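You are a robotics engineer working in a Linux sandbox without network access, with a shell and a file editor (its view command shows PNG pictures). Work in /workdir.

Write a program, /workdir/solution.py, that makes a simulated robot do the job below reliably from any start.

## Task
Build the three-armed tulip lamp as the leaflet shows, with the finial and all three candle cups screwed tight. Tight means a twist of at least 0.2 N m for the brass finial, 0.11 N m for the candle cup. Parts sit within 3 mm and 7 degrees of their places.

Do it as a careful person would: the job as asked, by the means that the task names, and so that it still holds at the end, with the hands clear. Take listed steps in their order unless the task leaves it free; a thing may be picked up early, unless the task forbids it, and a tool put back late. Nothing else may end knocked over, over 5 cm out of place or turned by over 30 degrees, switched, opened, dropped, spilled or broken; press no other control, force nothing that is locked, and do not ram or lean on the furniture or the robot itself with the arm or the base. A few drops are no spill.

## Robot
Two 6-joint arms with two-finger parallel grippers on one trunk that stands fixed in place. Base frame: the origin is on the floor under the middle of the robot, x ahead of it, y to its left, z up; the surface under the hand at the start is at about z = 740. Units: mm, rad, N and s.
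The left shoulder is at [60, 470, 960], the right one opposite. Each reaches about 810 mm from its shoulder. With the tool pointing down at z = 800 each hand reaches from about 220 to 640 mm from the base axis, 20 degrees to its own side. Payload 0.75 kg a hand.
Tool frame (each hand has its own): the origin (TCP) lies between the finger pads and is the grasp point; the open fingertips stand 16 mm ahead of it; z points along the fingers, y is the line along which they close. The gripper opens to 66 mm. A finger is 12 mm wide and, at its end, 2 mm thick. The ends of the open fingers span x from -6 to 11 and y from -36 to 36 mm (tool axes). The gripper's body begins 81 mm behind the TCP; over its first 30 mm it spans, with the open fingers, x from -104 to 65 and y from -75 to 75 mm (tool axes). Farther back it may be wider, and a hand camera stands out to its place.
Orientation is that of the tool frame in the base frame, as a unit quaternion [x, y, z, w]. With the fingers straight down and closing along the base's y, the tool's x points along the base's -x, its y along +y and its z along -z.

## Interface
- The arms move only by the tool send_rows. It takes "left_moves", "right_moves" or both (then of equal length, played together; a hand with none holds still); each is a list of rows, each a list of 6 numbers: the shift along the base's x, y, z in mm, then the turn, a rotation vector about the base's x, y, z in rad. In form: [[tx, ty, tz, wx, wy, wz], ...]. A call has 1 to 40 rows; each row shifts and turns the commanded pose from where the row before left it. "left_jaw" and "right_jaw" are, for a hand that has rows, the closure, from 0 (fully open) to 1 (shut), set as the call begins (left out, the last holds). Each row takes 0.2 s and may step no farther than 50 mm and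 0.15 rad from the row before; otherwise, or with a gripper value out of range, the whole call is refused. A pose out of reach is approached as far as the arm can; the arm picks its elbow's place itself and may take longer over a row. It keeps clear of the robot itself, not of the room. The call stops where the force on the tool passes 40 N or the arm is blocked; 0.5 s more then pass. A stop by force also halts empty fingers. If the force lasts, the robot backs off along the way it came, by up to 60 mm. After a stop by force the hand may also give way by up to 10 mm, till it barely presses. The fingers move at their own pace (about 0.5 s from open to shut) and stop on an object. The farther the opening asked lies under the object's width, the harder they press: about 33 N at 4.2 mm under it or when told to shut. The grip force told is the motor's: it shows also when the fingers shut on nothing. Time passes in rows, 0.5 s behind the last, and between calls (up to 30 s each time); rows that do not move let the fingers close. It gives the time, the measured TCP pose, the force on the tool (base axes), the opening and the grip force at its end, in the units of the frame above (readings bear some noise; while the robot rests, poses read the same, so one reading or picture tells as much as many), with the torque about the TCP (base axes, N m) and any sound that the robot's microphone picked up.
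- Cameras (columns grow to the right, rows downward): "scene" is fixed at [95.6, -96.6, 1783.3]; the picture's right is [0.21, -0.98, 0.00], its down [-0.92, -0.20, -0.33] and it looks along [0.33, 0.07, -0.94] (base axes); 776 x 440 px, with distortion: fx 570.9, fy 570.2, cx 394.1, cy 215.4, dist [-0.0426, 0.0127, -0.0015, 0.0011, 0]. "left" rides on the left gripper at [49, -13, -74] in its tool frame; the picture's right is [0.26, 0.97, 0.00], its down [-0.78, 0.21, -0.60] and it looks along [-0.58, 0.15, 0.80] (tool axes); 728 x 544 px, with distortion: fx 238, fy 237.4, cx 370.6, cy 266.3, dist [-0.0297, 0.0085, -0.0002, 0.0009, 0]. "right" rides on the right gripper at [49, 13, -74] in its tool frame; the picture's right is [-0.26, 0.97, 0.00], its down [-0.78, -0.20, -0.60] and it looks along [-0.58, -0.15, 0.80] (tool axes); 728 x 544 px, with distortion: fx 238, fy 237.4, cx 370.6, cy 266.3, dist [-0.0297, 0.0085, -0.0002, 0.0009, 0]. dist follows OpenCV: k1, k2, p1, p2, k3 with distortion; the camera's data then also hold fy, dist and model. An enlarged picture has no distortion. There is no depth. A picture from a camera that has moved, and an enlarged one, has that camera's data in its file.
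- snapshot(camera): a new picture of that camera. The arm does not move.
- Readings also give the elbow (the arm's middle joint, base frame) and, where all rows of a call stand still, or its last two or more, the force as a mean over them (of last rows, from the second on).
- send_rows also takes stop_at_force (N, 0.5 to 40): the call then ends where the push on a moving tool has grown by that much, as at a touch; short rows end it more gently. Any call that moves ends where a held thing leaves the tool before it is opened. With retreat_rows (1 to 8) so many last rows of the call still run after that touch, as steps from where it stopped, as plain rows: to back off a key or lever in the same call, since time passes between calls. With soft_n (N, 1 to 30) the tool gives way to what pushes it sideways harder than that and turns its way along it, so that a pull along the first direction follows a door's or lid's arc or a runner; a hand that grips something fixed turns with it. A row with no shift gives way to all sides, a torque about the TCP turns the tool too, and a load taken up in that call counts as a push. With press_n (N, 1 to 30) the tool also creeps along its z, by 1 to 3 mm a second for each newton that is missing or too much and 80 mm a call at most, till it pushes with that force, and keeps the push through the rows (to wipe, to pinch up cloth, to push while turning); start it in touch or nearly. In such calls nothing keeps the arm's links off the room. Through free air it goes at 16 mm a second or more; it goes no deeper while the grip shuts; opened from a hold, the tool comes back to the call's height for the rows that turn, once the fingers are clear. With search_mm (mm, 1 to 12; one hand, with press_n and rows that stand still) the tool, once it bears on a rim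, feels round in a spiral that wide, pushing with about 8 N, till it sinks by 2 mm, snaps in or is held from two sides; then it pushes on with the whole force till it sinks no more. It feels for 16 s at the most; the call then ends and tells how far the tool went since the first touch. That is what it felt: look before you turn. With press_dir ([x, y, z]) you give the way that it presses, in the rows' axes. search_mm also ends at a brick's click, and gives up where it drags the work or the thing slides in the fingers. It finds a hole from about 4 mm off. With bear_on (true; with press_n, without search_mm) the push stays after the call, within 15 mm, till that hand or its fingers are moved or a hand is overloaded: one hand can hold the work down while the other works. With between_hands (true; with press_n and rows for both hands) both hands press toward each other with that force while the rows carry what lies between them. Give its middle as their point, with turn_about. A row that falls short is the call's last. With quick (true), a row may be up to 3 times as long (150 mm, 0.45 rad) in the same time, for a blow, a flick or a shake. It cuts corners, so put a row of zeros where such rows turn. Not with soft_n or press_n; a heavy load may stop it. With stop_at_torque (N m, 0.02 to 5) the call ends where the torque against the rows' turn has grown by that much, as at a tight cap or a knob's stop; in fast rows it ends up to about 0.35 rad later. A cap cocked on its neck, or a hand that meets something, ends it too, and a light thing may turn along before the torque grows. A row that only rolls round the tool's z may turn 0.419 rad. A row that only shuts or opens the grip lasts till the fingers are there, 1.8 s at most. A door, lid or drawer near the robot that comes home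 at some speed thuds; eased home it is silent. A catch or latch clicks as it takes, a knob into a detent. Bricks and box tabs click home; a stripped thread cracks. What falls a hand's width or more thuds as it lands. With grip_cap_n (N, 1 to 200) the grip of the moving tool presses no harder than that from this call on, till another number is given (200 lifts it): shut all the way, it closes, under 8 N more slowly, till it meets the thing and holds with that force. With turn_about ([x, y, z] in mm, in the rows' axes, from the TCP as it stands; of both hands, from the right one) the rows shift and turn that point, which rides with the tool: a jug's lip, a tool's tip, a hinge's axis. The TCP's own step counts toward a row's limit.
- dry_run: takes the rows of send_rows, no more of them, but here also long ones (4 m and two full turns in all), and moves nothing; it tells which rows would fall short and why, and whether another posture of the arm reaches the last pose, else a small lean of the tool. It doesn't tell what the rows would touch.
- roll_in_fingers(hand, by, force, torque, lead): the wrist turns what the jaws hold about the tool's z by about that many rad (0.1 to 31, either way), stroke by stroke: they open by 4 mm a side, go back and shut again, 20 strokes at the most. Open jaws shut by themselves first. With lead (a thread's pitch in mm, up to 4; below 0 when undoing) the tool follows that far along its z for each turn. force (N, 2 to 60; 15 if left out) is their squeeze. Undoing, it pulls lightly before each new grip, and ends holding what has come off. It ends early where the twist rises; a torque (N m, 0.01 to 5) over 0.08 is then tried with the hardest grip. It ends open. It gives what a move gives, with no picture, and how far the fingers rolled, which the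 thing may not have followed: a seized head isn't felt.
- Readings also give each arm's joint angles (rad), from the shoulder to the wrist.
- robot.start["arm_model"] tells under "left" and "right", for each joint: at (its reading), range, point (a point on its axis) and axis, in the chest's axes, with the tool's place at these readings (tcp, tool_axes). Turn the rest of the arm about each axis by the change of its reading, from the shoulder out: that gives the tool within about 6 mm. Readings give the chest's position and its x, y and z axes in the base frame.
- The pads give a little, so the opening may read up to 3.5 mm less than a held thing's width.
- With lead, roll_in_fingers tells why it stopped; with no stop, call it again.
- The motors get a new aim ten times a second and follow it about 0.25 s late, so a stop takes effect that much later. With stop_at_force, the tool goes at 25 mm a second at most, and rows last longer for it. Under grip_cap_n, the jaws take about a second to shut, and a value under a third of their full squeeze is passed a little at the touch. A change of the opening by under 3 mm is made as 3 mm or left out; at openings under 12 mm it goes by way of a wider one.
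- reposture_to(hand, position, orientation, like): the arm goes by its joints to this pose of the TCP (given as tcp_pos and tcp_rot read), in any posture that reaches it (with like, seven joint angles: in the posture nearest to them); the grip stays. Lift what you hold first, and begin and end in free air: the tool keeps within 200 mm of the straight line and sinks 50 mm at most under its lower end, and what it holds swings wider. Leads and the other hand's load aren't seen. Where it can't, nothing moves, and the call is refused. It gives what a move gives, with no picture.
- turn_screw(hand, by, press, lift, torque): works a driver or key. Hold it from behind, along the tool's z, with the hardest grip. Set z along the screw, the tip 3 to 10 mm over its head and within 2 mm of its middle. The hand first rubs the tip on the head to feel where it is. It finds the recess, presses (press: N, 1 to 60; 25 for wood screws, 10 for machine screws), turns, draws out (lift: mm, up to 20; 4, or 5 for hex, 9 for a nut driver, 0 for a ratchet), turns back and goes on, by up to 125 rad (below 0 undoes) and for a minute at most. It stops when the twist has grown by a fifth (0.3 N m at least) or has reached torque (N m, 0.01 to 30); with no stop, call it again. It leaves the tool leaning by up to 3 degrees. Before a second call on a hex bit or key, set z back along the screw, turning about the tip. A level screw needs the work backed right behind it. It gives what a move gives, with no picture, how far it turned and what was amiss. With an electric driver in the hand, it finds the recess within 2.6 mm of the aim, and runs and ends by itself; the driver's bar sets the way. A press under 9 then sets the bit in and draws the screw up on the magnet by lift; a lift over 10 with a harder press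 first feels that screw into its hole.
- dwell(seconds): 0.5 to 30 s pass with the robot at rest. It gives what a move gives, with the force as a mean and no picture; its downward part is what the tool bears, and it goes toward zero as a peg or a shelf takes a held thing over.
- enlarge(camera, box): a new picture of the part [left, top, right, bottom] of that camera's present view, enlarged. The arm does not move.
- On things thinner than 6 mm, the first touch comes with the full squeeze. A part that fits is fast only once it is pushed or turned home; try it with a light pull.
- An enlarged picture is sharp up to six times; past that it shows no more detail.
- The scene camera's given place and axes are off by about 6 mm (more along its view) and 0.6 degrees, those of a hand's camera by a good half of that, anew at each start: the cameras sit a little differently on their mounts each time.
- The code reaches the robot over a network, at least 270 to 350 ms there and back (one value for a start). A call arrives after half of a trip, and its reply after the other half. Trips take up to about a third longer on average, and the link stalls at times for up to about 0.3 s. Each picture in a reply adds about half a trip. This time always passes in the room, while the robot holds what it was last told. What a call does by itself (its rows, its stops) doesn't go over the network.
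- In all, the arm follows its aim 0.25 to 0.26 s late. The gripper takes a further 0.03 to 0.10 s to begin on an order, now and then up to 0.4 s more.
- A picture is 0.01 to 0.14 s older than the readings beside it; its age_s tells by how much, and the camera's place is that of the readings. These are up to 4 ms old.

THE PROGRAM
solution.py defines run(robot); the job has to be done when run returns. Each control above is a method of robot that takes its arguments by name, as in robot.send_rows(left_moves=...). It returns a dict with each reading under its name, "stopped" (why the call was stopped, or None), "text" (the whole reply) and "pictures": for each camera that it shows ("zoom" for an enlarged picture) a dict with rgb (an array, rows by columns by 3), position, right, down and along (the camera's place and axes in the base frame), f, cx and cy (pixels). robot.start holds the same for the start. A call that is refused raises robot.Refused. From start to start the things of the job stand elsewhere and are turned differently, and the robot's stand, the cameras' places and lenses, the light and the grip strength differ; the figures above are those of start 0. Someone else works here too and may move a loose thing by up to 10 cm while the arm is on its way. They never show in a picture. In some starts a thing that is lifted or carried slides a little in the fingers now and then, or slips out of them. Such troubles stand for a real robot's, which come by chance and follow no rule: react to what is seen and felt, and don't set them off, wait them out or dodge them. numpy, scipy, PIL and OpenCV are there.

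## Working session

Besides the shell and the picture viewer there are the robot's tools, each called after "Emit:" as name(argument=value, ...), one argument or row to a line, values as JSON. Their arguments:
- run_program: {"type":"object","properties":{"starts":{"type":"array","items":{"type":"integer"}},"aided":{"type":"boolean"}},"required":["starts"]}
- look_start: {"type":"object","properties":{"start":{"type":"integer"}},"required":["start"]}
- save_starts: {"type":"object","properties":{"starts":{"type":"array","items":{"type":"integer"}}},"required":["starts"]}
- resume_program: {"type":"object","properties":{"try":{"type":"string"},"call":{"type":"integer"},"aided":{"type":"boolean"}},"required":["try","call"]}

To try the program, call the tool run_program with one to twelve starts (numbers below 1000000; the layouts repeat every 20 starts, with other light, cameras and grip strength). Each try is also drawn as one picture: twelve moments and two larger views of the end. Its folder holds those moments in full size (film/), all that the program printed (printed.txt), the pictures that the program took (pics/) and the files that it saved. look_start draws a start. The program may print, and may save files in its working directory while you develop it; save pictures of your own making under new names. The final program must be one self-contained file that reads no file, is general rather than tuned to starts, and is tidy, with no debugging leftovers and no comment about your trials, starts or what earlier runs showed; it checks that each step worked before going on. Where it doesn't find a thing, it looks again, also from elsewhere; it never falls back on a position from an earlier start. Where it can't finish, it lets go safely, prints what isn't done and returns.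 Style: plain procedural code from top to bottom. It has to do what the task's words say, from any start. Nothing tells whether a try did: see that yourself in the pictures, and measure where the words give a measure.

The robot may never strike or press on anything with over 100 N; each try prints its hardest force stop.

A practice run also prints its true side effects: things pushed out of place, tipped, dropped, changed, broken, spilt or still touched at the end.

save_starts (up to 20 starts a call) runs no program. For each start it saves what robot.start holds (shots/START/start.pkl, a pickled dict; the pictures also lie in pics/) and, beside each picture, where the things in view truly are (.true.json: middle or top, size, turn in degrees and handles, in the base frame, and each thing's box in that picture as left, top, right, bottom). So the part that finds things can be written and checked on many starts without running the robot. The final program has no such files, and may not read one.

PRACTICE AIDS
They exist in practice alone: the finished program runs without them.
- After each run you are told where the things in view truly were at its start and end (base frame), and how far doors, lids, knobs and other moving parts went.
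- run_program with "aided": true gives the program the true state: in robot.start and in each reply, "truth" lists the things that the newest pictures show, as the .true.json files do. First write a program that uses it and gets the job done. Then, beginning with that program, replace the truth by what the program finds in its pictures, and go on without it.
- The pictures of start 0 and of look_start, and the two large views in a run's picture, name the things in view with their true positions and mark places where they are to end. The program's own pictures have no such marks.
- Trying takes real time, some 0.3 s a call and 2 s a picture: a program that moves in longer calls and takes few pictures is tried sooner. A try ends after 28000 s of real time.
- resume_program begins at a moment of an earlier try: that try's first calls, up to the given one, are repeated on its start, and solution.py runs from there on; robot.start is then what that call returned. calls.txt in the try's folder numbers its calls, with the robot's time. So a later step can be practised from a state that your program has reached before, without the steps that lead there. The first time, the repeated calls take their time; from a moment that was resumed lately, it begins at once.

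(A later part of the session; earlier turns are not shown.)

```bash
cd /workdir && ls -la . src v | head -120 && cat src/a_geom.py src/b_shapes.py
```

```text
.:
total 92
drwxr-xr-x  8 agent agent  4096 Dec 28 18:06 .
drwxr-xr-x 22 root  root   4096 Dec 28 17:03 ..
-rw-r--r--  1 agent agent  1328 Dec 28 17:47 dev.py
-rw-r--r--  1 agent agent 12386 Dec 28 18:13 models.py
drwxr-xr-x  2 agent agent  4096 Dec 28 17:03 pics
drwxr-xr-x 13 agent agent  4096 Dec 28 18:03 runs
-rw-r--r--  1 agent agent   699 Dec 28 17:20 s2.py
drwxr-xr-x 22 agent agent  4096 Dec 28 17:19 shots
-rw-r--r--  1 agent agent   817 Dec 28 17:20 show_layouts.py
-rw-r--r--  1 agent agent  5894 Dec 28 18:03 solution.py
drwxr-xr-x  2 agent agent  4096 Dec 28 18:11 src
drwxr-xr-x  3 agent agent  4096 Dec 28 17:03 start0
-rw-r--r--  1 agent agent   502 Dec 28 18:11 t1.py
-rw-r--r--  1 agent agent  3339 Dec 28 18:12 t2.py
-rw-r--r--  1 agent agent  1829 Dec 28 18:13 t3.py
-rw-r--r--  1 agent agent   777 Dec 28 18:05 t4.py
-rw-r--r--  1 agent agent   821 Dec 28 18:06 t5.py
-rw-r--r--  1 agent agent  4007 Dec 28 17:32 tools.py
drwxr-xr-x  2 agent agent  4096 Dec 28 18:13 v

src:
total 68
drwxr-xr-x 2 agent agent 4096 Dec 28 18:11 .
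drwxr-xr-x 8 agent agent 4096 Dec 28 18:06 ..
-rw-r--r-- 1 agent agent 1566 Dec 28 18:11 a_geom.py
-rw-r--r-- 1 agent agent 7729 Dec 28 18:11 b_shapes.py
-rw-r--r-- 1 agent agent 4456 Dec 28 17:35 base0.py
-rw-r--r-- 1 agent agent 8036 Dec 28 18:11 c_fit.py
-rw-r--r-- 1 agent agent  676 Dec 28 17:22 exp1.py
-rw-r--r-- 1 agent agent  591 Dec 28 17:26 exp2.py
-rw-r--r-- 1 agent agent 1073 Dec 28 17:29 exp3.py
-rw-r--r-- 1 agent agent  919 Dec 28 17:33 exp4.py
-rw-r--r-- 1 agent agent 2862 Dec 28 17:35 exp5.py
-rw-r--r-- 1 agent agent 2984 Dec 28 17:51 exp6.py
-rw-r--r-- 1 agent agent  631 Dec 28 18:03 exp7.py
-rw-r--r-- 1 agent agent  807 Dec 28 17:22 logwrap.py

v:
total 21148
drwxr-xr-x 2 agent agent    4096 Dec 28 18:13 .
drwxr-xr-x 8 agent agent    4096 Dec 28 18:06 ..
-rw-r--r-- 1 agent agent  708436 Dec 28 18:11 a.png
-rw-r--r-- 1 agent agent 1947059 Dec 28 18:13 a0.png
-rw-r--r-- 1 agent agent 1834417 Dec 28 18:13 a20.png
-rw-r--r-- 1 agent agent 1931380 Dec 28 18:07 b.png
-rw-r--r-- 1 agent agent 2043439 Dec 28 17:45 c.png
-rw-r--r-- 1 agent agent   51629 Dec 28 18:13 cal0.pkl
-rw-r--r-- 1 agent agent   51629 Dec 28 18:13 cal20.pkl
-rw-r--r-- 1 agent agent 2846559 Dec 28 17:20 lay0.png
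-rw-r--r-- 1 agent agent 2926386 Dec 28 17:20 lay12.png
-rw-r--r-- 1 agent agent  897720 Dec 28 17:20 lay18.png
-rw-r--r-- 1 agent agent 2673171 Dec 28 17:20 lay6.png
-rw-r--r-- 1 agent agent 1774230 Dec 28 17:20 layrest.png
-rw-r--r-- 1 agent agent 1817092 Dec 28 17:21 leaf.png
-rw-r--r-- 1 agent agent     651 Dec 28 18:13 o20.txt
-rw-r--r-- 1 agent agent  118260 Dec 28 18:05 p.png
import cv2
import numpy as np
from scipy import ndimage
from scipy.spatial import ConvexHull
from scipy.spatial.transform import Rotation

UP = np.array([0.0, 0.0, 1.0])
TABLE_COLOUR = np.array([104.0, 130.0, 112.0])
deg = np.radians


# ---------------------------------------------------------------- poses

def turn(v):
    """Rotation matrix of a rotation vector."""
    return cv2.Rodrigues(np.asarray(v, float))[0]


def rotvec(R):
    return Rotation.from_matrix(R[:3, :3]).as_rotvec()


def pose(p=(0, 0, 0), R=np.eye(3)):
    T = np.eye(4)
    T[:3, :3], T[:3, 3] = R, p
    return T


def upright(x, y, z, yaw=0.0):
    return pose((x, y, z), turn((0, 0, yaw)))


def inv(T):
    return pose(-T[:3, :3].T @ T[:3, 3], T[:3, :3].T)


def carry(T, X):
    return np.asarray(X, float) @ T[:3, :3].T + T[:3, 3]


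def unit(v):
    return v / np.maximum(np.linalg.norm(v, axis=-1, keepdims=True), 1e-9)


def wrap(a, period=2 * np.pi):
    return (a + period / 2) % period - period / 2


def yaw_of(T):
    return np.arctan2(T[1, 0], T[0, 0])


def lean_of(T):
    return np.arccos(np.clip(T[2, 2], -1, 1))


def swing(a, b):
    """The shortest rotation that takes direction a to direction b."""
    axis = np.cross(a, b)
    return turn(unit(axis) * np.arctan2(np.linalg.norm(axis), a @ b))


def nudged(T, step):
    """T shifted by step[:3] and turned by step[3:], both in its own axes."""
    return T @ pose(step[:3], turn(step[3:]))


def difference(A, B):
    """The step that nudges A into B."""
    D = inv(A) @ B
    return np.r_[D[:3, 3], rotvec(D)]


# ---------------------------------------------------------------- shapes
# A shape holds sharp edges (point, direction), pairs of neighbouring surface points
# with their normals (the outline passes between them) and solids that hide things.

def shape(edges=(), skins=(), solids=()):
    pairs = []
    for X, N in skins:
        grid = np.concatenate([X, N], -1)
        pairs.append(np.concatenate([grid[1:], grid[:-1]], -1).reshape(-1, 12))
        pairs.append(np.concatenate([grid[:, 1:], grid[:, :-1]], -1).reshape(-1, 12))
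    return dict(edges=np.vstack([np.zeros((0, 6)), *edges]),
                pairs=np.vstack([np.zeros((0, 12)), *pairs]), solids=list(solids))


def joined(*pieces):
    """One shape out of (shape, pose) pieces."""
    edges, pairs, solids = [], [], []
    for s, T in pieces:
        for rows, out in ((s['edges'], edges), (s['pairs'], pairs)):
            v = rows.reshape(-1, 2, 3) @ T[:3, :3].T
            v[:, 0] += T[:3, 3]
            out.append(v.reshape(rows.shape))
        solids += [(T @ S, lo, hi, depth) for S, lo, hi, depth in s['solids']]
    return dict(edges=np.vstack(edges), pairs=np.vstack(pairs), solids=solids)


def line(a, b, gap=1.2):
    a, b = np.array(a, float), np.array(b, float)
    n = max(1, int(np.linalg.norm(b - a) / gap))
    X = a + (b - a) * ((np.arange(n) + 0.5) / n)[:, None]
    return np.c_[X, np.tile(unit(b - a), (n, 1))]


def ring(r, z, gap=1.2):
    a = np.linspace(0, 2 * np.pi, int(np.clip(2 * np.pi * r / gap, 16, 160)), endpoint=False)
    return np.c_[r * np.cos(a), r * np.sin(a), z + 0 * a, -np.sin(a), np.cos(a), 0 * a]


def depth_map(mask, corner, cell):
    """A function that tells how deep points (a, b) lie within a drawn figure."""
    depth = (ndimage.distance_transform_edt(mask) * cell - cell / 2).astype(np.float32)

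    def depth_at(a, b):
        i = np.clip(np.rint((b - corner[1]) / cell).astype(int), 0, depth.shape[0] - 1)
        j = np.clip(np.rint((a - corner[0]) / cell).astype(int), 0, depth.shape[1] - 1)
        return depth[i, j]
    return depth_at


def lathe(profile, rings=(), gap=1.2):
    """A turned solid. The (r, z) profile runs counterclockwise; rings lists its crisp corners."""
    P = np.array(profile, float)
    along = np.diff(P, axis=0)
    normal = unit(np.c_[along[:, 1], -along[:, 0]])
    rows = []
    for i, n in enumerate(normal):
        count = max(1, int(np.linalg.norm(along[i]) / gap))
        rows += [np.r_[P[i] + along[i] * (k + 0.5) / count, n] for k in range(count)]
        if i + 1 < len(normal) and i + 1 not in rings and n[0] * normal[i + 1, 1] > n[1] * normal[i + 1, 0]:
            rows += [np.r_[P[i + 1], n], np.r_[P[i + 1], normal[i + 1]]]
        else:
            rows.append(np.full(4, np.nan))
    r, z, nr, nz = np.array(rows).T[:, :, None]
    a = np.linspace(0, 2 * np.pi, 73)
    skin = (np.stack([r * np.cos(a), r * np.sin(a), z + 0 * a], -1),
            np.stack([nr * np.cos(a), nr * np.sin(a), nz + 0 * a], -1))
    cell, (r1, z1), z0 = 0.125, P.max(0), P[:, 1].min()
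    corner = np.array([-2.0, z0 - 1])
    mask = np.zeros((int((z1 - z0 + 2) / cell), int((r1 + 3) / cell)), np.uint8)
    figure = np.where(P == [0, np.inf], -2, P)
    cv2.fillPoly(mask, [np.rint((figure - corner) / cell).astype(np.int32)], 1)
    depth_at = depth_map(mask, corner, cell)
    solid = (pose(), (-r1, -r1, z0), (r1, r1, z1), lambda X: depth_at(np.hypot(X[..., 0], X[..., 1]), X[..., 2]))
    return shape([ring(*P[i], gap) for i in rings], [skin], [solid])


def rectangle(lo, hi, z, inset=0.0):
    """The four sides of a level rectangle, short of its corners by inset."""
    (x0, y0), (x1, y1) = lo[:2], hi[:2]
    return [line((x0 + inset, y, z), (x1 - inset, y, z)) for y in (y0, y1)] + \
           [line((x, y0 + inset, z), (x, y1 - inset, z)) for x in (x0, x1)]


def block(lo, hi, radius):
    """A box with rounded edges."""
    lo, hi = np.array(lo, float), np.array(hi, float)
    middle, half = (lo + hi) / 2, (hi - lo) / 2 - radius
    skins = []
    for i in range(3):
        j, k = (i + 1) % 3, (i + 2) % 3
        for a0 in np.arange(4) * np.pi / 2:
            a = a0 + np.linspace(0, np.pi / 2, 5)
            t = np.linspace(-half[i], half[i], max(2, int(2 * half[i] / 1.2)))
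            X, N = np.zeros((2, len(t), 5, 3))
            N[..., j], N[..., k] = np.cos(a), np.sin(a)
            X[..., i] = t[:, None]
            X[..., j], X[..., k] = np.sign(np.cos(a[2])) * half[j], np.sign(np.sin(a[2])) * half[k]
            skins.append((middle + X + radius * N, N))

    def depth(X):
        return radius - np.linalg.norm(np.maximum(abs(X - middle) - half, 0), axis=-1)
    return shape(skins=skins, solids=[(pose(), lo, hi, depth)])


def tube(path, radius):
    """A round tube along a path of (x, z) points."""
    P = np.array(path, float)
    along = unit(np.gradient(P, axis=0))
    a = np.linspace(0, 2 * np.pi, 25)
    N = np.stack([-along[:, 1:] * np.cos(a), np.sin(a) + 0 * along[:, 1:], along[:, :1] * np.cos(a)], -1)
    X = np.c_[P[:, 0], 0 * P[:, 0], P[:, 1]][:, None] + radius * N
    cell, corner, far = 0.125, P.min(0) - radius - 1, P.max(0) + radius + 1
    mask = np.ones(((far - corner) / cell).astype(int)[::-1], np.uint8)
    cv2.polylines(mask, [np.rint((P - corner) / cell).astype(np.int32)], False, 0)
    away = depth_map(mask, corner, cell)
    solid = (pose(), (corner[0], -radius, corner[1]), (far[0], radius, far[1]),
             lambda X: radius - np.hypot(away(X[..., 0], X[..., 2]), X[..., 1]))
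    return shape(skins=[(X, N)], solids=[solid])


def hull(points):
    """A convex solid that only hides things."""
    points = np.array(points, float)
    planes = np.unique(ConvexHull(points).equations.round(5), axis=0)
    return shape(solids=[(pose(), points.min(0), points.max(0), lambda X: -(X @ planes[:, :3].T + planes[:, 3]).max(-1))])


def blocked(X, way, solids, start, end, sink):
    """Which of the lines from X along way, between start and end, sink that deep into a solid."""
    out = np.zeros(len(X), bool)
    for S, lo, hi, depth in solids:
        P, W = (X - S[:3, 3]) @ S[:3, :3], way @ S[:3, :3] + 1e-9
        t0, t1 = (np.array(lo) - P) / W, (np.array(hi) - P) / W
        near, far = np.maximum(np.minimum(t0, t1).max(1), start), np.minimum(np.maximum(t0, t1).min(1), end)
        test = np.flatnonzero((far > near) & ~out)
        if len(test):
            length = (far - near)[test, None]
            t = near[test, None] + length * np.linspace(0, 1, int(np.clip(length.max(), 4, 70))) ** 1.4
            out[test] = depth(P[test, None] + t[..., None] * W[test, None]).max(1) > sink
    return out


def outline(model, eye, others=()):
    """The visible edge points of a shape, the direction across the edge at each,
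    and whether the shape ends there in that direction."""
    A, B = model['pairs'][:, :6], model['pairs'][:, 6:]
    a, b = (np.einsum('ij,ij->i', P[:, 3:], eye - P[:, :3]) for P in (A, B))
    k = np.flatnonzero(a * b < 0)
    rim = A[k] + (B[k] - A[k]) * (a[k] / (a[k] - b[k]))[:, None]
    rim = rim[np.unique(np.rint(rim[:, :3] / 0.7), axis=0, return_index=True)[1]]
    edges = model['edges']
    across = np.cross(edges[:, 3:], unit(eye - edges[:, :3]))
    clear = np.linalg.norm(across, axis=1) > 0.25
    X = np.vstack([rim[:, :3], edges[clear, :3]])
    N = unit(np.vstack([rim[:, 3:], across[clear]]))
    way = unit(eye - X)
    seen = ~blocked(X, way, list(others) + model['solids'], 0.3, np.linalg.norm(eye - X, axis=1), 0.22)
    X, N, way = X[seen], N[seen], way[seen]
    ahead, behind = (blocked(X + side * N, way, model['solids'], -150, 4, 0) for side in (0.8, -0.8))
    return X, np.where((ahead & ~behind)[:, None], -N, N), ahead != behind
```

```bash
cd /workdir && cat src/c_fit.py src/logwrap.py src/base0.py
```

```text
# ---------------------------------------------------------------- fitting shapes to pictures
# A view is an undistorted, colour-balanced picture with its lens. An item is (shape, material, pose).
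# Poses in this section are in the camera's frame.

def chroma(image):
    image = image + 6
    return np.log(image[..., 0] / image[..., 1]), np.log(image[..., 2] / image[..., 1])


def colour_balance(rgb):
    """The gains that give the green table top its standard colour."""
    image = cv2.GaussianBlur(rgb.astype(np.float32), (0, 0), 1.0)
    red, blue = chroma(image)
    table = (red < -0.08) & (red > -0.45) & (blue < 0) & (blue > -0.35) & (image[..., 1] > 64)
    return TABLE_COLOUR / np.median(image[table], 0) if table.mean() > 0.02 else np.ones(3)


def view_of(picture, gains):
    rgb = picture['rgb']
    f, cx, cy = picture['f'], picture['cx'], picture['cy']
    if 'dist' in picture:
        lens = np.array([[f, 0, cx], [0, picture['fy'], cy], [0, 0, 1]])
        plain = np.array([[f, 0, cx], [0, f, cy], [0, 0, 1]])
        rgb = cv2.undistort(rgb, lens, np.array(picture['dist'], float), None, plain)
    axes = Rotation.from_matrix(np.array([picture['right'], picture['down'], picture['along']]).T).as_matrix()
    return dict(image=cv2.GaussianBlur((rgb * gains).astype(np.float32), (0, 0), 0.8), f=f, centre=np.array([cx, cy]),
                size=np.array(rgb.shape[1::-1]), told=pose(picture['position'], axes))


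def likeness(view, material):
    """How much each pixel looks like the material, from 0 to 1."""
    def above(x, width):
        return np.clip(0.5 + x / (2 * width), 0, 1)

    if material not in view:
        red, blue = chroma(view['image'])
        light = view['image'].max(-1)
        if material == 'brass':
            like = np.maximum(above(-blue - 0.42, 0.15) * above(-blue - 0.9 * red - 0.05, 0.12),
                              above(light - 235, 15) * above(red + 0.03, 0.03) * above(-blue - 0.06, 0.04))
        elif material == 'copper':
            like = above(red - 0.08, 0.1) * above(-blue - 0.15, 0.08) * above(blue + 1.2 * red + 0.5, 0.15)
        elif material == 'glass':
            like = above(red + 0.02, 0.1) * above(red - 0.2 + above(light - 50, 10) * above(150 - light, 30) * 0.25, 0.08)
        elif material == 'turquoise':
            like = above(-red - 0.42, 0.12) * above(blue + 0.14, 0.06)
        elif material == 'wax':
            like = above(red + 0.11, 0.05) * above(0.14 - red, 0.05) * above(blue + 0.3, 0.08) * above(light - 85, 20)
        else:
            like = above(red + 0.12, 0.05) * above(0.25 - abs(blue), 0.1) * above(85 - light, 15)
        view[material] = like.astype(np.float32)
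    return view[material]


def project(view, X):
    return view['centre'] + view['f'] * X[..., :2] / np.maximum(X[..., 2:], 1e-3)


def ray(view, uv):
    uv = np.asarray(uv, float)
    return np.concatenate([(uv - view['centre']) / view['f'], np.ones(uv.shape[:-1] + (1,))], -1)


def in_picture(view, uv, margin=4):
    return ((uv > margin) & (uv < view['size'] - 1 - margin)).all(-1)


def sample(image, at):
    at = at.astype(np.float32)
    return cv2.remap(image, at[..., 0], at[..., 1], cv2.INTER_LINEAR, borderMode=cv2.BORDER_REPLICATE)


def solids_of(items, T=np.eye(4)):
    return [(T @ at @ S, *rest) for model, _, at in items for S, *rest in model['solids']]


def drawn(view, items, T, others=()):
    """The outline of items that stand in the frame T: for each item its material and its points,
    the directions across them and where it ends. Others are items that may hide them."""
    out = []
    for i, (model, material, at) in enumerate(items):
        back = inv(T @ at)
        solids = solids_of(items[:i] + items[i + 1:], inv(at)) + solids_of(others, back)
        X, N, outer = outline(model, back[:3, 3], solids)
        X, N = carry(at, X), N @ at[:3, :3].T
        keep = in_picture(view, project(view, carry(T, X)))
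        if keep.any():
            out.append((material, X[keep], N[keep], outer[keep]))
    return out


def edges_across(view, material, uv, across, outer, reach):
    """The edges on a short line across each pixel: their offsets and how well they suit (0 to 1)."""
    k = np.arange(-reach - 3, reach + 4)
    lines = [uv[:, None] + side * across[:, None, ::-1] * [1, -1] + k[:, None] * across[:, None] for side in (-2, 0, 2)]
    colour = sum(sample(view['image'], at) for at in lines) / 3
    like = sum(sample(likeness(view, material), at) for at in lines) / 3
    slope = np.linalg.norm(colour[:, 3:-1] - colour[:, 1:-3], axis=-1) / 2
    left, mid, right = slope[:, :-2], slope[:, 1:-1], slope[:, 2:]
    peak = (mid > left) & (mid >= right)
    offset = k[3:-3] + np.where(peak, (right - left) / np.maximum(2 * (2 * mid - left - right), 1e-6), 0)
    contrast = np.maximum(mid - 0.7, 0) / (1.0 + 0.025 * colour[:, 3:-3].mean(-1))
    inside, outside = np.maximum(like[:, :-6], like[:, 1:-5]), like[:, 6:]
    suit = np.where(outer[:, None], (0.05 + 0.95 * inside) * (1 - 0.65 * outside), 0.35 * (inside + outside))
    return offset, peak * suit * contrast ** 2 / (1 + contrast ** 2)


def slide(view, items, T, others, reach, count=1):
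    """The poses, shifted across the view by up to reach pixels, at which the outline encloses its colour best."""
    reach, points = int(reach), []
    score = np.zeros((2 * reach + 1, 2 * reach + 1), np.float32)
    for material, X, N, outer in drawn(view, items, T, others):
        C, across = carry(T, X[outer]), unit((N[outer] @ T[:3, :3].T)[:, :2])
        like = np.pad(cv2.GaussianBlur(likeness(view, material), (0, 0), 1.5), reach + 4, mode='edge')
        for side, weight in ((-3, 1.0), (3, -0.6)):
            for u, v in np.rint(project(view, C) + side * across).astype(int) + 4:
                score += weight * like[v:v + 2 * reach + 1, u:u + 2 * reach + 1]
        points += list(C)
    if len(points) < 10:
        return []
    peaks = np.argwhere((score == ndimage.maximum_filter(score, 11)) & (score > 0.15 * len(points)))
    peaks = peaks[np.argsort(-score[tuple(peaks.T)])[:count]]
    middle = np.mean(points, 0)
    at = project(view, middle)
    return [pose((ray(view, at + p[::-1] - reach) - ray(view, at)) * middle[2]) @ T for p in peaks]


def refine(view, items, T, others, expected, spread, blur=(4, 2.5, 1.6, 1.1, 0.9)):
    """Draws the outline of items onto the edges in the view by moving their frame T, which is held
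    to the expected pose by spread (mm and rad in its own axes). Gives the pose, the share of
    the outline that lies on edges, and what the picture alone tells about the pose."""
    hold = np.diag(1 / np.square(spread))
    result = dict(pose=T, share=0.0, count=0, information=np.zeros((6, 6)))
    for sigma in blur:
        rows = []
        for material, X, N, outer in drawn(view, items, T, others):
            C, across = carry(T, X), unit((N @ T[:3, :3].T)[:, :2])
            g = (np.c_[across, -(across * C[:, :2]).sum(1) / C[:, 2]] * view['f'] / C[:, 2:]) @ T[:3, :3]
            rows.append((np.c_[g, np.cross(X, g)], outer,
                         *edges_across(view, material, project(view, C), across, outer, int(2.5 * sigma + 1))))
        if not rows:
            break
        J, outer, offset, strength = (np.concatenate(v) for v in zip(*rows))
        trust = np.where(outer, 1.0, np.clip(2.0 / sigma, 0, 1) ** 2) / (2.0 * sigma) ** 2
        step, off = np.zeros(6), difference(expected, T)
        for _ in range(4):
            miss = offset - (J @ step)[:, None]
            w = strength * np.exp(-0.5 * (miss / sigma) ** 2)
            total = w.sum(1)
            weighted = J.T * (trust * total / (total + 0.2))
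            step = np.linalg.solve(weighted @ J + hold, weighted @ ((w * offset).sum(1) / (total + 1e-9)) - hold @ off)
        T = nudged(T, step)
        met = (strength * np.exp(-0.5 * (miss / 1.2) ** 2)).max(1)
        result = dict(pose=T, share=met.sum() / np.where(outer, 1, 0.7).sum(), count=len(J), information=weighted @ J)
    return result
import pickle as _pk, traceback as _tb, time as _tm
class _Log:
    def __init__(s, robot):
        s._r = robot; s.start = robot.start; s.Refused = robot.Refused
        s.f = open('log.pkl', 'wb'); s.n = 0
        s.put(('start', {}, robot.start))
    def put(s, e):
        if isinstance(e[2], dict) and 'pictures' in e[2]:
            r = dict(e[2]); r['pictures'] = {c: {k: v for k, v in p.items() if k != 'rgb'} for c, p in r['pictures'].items()}
            e = (e[0], e[1], r)
        _pk.dump((s.n,) + tuple(e), s.f); s.f.flush()
    def note(s, tag, **kw):
        s.put(('note', tag, kw))
    def __getattr__(s, name):
        fn = getattr(s._r, name)
        def call(**kw):
            s.n += 1
            r = fn(**kw)
            s.put((name, kw, r))
            return r
        return call
import numpy as np, cv2
from scipy.spatial.transform import Rotation as Rot
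J6=[0,1,3,4,5,6]
DEAD=np.array([0.003,0.0165,0.0075,0.003,0.003,0.004])
def rv2m(v): return cv2.Rodrigues(np.asarray(v,float))[0]
def m2rv(R): return Rot.from_matrix(R).as_rotvec()
def down(yaw,tilt=0.0):
    """fingers down; the camera looks toward azimuth yaw; tilt leans the fingers toward it"""
    return rv2m([0,0,yaw])@rv2m([0,-tilt,0])@np.diag([-1.,1,-1])
class Arm:
    def __init__(s,robot,side):
        s.robot=robot;s.side=side
        m=robot.start['arm_model'][side];c=np.array([0,0,960.])
        s.at=np.array(m['at'])[J6]; s.pt=np.array(m['point'])[J6]+c; a=np.array(m['axis'])[J6]; s.ax=a/np.linalg.norm(a,axis=1)[:,None]
        s.tcp=np.array(m['tcp'])+c; s.R0=Rot.from_matrix(np.array(m['tool_axes']).T).as_matrix()
        s.Pc=s.tcp.copy();s.Rc=s.R0.copy();s.e=np.zeros(6)
        s.cam=np.array([49,-13 if side=='left' else 13,-74.])
        s.read(robot.start)
    def fk(s,q):
        R=np.eye(3);p=np.zeros(3);A=[];C=[]
        for i in range(6):
            A.append(R@s.ax[i]);C.append(R@s.pt[i]+p)
            Ri=rv2m(s.ax[i]*(q[i]-s.at[i]))
            p=p+R@(s.pt[i]-Ri@s.pt[i]);R=R@Ri
        P=R@s.tcp+p;A=np.array(A);C=np.array(C)
        return P,R@s.R0,np.vstack([np.cross(A,P-C).T,A.T])
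    def ik(s,P,R,q):
        q=np.array(q,float)
        for it in range(40):
            p,r,J=s.fk(q)
            e=np.r_[P-p,m2rv(R@r.T)]
            W=np.r_[1,1,1,200,200,200.];Jw=J*W[:,None];dq=np.linalg.solve(Jw.T@Jw+4*np.eye(6),Jw.T@(W*e)); q+=dq*min(1,0.3/max(1e-9,abs(dq).max()))
            if abs(dq).max()<1e-6: break
        return q
    def read(s,r):
        s.r=r
        s.P=np.array(r[s.side+'_tcp_pos']);s.R=Rot.from_quat(r[s.side+'_tcp_rot']).as_matrix()
        q=np.array(r[s.side+'_joint angles'])[J6]
        p,R,J=s.fk(q)
        W=np.r_[[1/0.12]*3,[1/0.0007]*3]
        A=np.vstack([J*W[:,None],np.eye(6)/0.0006]);b=np.r_[np.r_[s.P-p,m2rv(s.R@R.T)]*W,np.zeros(6)]
        s.q=q+np.linalg.lstsq(A,b,rcond=None)[0]
        s.width=r[s.side+'_grip_width']
    def send(s,poses,**kw):
        rows=[]
        for P,R in poses:
            rows.append([float(v) for v in np.r_[P-s.Pc,m2rv(R@s.Rc.T)]]);s.Pc=P;s.Rc=R
        if 'jaw' in kw: kw[s.side+'_jaw']=kw.pop('jaw')
        r=s.robot.send_rows(**{s.side+'_moves':rows},**kw)
        s.read(r)
        if r['stopped']: print('STOPPED',r['stopped'])
        return r
    def move(s,P,R,step=30,turn=0.11,hold=1,**kw):
        P=np.array(P,float)
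        w=m2rv(R@s.R.T)
        n=int(max(1,np.ceil(np.linalg.norm(P-s.P)/step),np.ceil(np.linalg.norm(w)/turn)))
        q=s.q;poses=[];e=s.e.copy()
        s.Pc,s.Rc=s.fk(q+e)[:2]
        for i in range(1,n+1):
            qn=s.ik(s.P+(P-s.P)*i/n,rv2m(w*i/n)@s.R,q)
            d=qn-q;e=np.where(abs(d)>3e-4,np.sign(d)*DEAD,e);q=qn
            poses.append(s.fk(q+e)[:2])
        q0=s.q
        poses+=[poses[-1]]*hold
        while poses:
            r=s.send(poses[:40],**kw);poses=poses[40:]
        s.err=q-s.q
        s.e=np.clip(e+s.err,-DEAD,DEAD)
        s.e=np.where(abs(s.q-q0)>0.004,e,s.e)
        if r['stopped'] or any('out of reach' in k for k in r):
            s.e=np.zeros(6);print('short',P,s.P)
        return r
    def goto(s,P,R,tol=0.5,n=4,**kw):
        out=[]
        for i in range(n):
            s.move(P,R,**kw)
            e=np.linalg.norm(s.P-P);out.append(round(float(e),1))
            if e<tol: break
        print(s.side,'goto',out,np.round(m2rv(R@s.R.T)*1000))
    def jaw(s,width,**kw):
        return s.send([(s.Pc,s.Rc)]*3,jaw=float(np.clip(1-width/66,0,1)),**kw)
    def snap(s):
        return s.robot.snapshot(camera=s.side)['pictures'][s.side]
    def zoom(s,u,v,z):
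        w,h=364/z,272/z
        u=np.clip(u,w,728-w);v=np.clip(v,h,544-h)
        return s.robot.enlarge(camera=s.side,box=[int(u-w),int(v-h),int(u+w),int(v+h)])['pictures']['zoom']
def proj(p,X):
    d=np.asarray(X,float)-p['position']
    return np.array([p['cx']+p['f']*(d@p['right'])/(d@p['along']),p['cy']+p['f']*(d@p['down'])/(d@p['along'])])
def view(arm,X,yaw,tilt,dist,el,z=3,snap=True):
    R=down(yaw,tilt)
    C=np.array(X,float)-dist*np.array([np.cos(el)*np.cos(yaw),np.cos(el)*np.sin(yaw),-np.sin(el)])
    P=C-R@(arm.cam*[1,0,1])
    hi=max(P[2],arm.P[2],890)
    arm.move([arm.P[0],arm.P[1],hi],arm.R)
    arm.move([P[0],P[1],hi],R)
    arm.goto(P,R)
    p=arm.snap()
    u,v=proj(p,X)
    arm.zoom(u,v,z)
```

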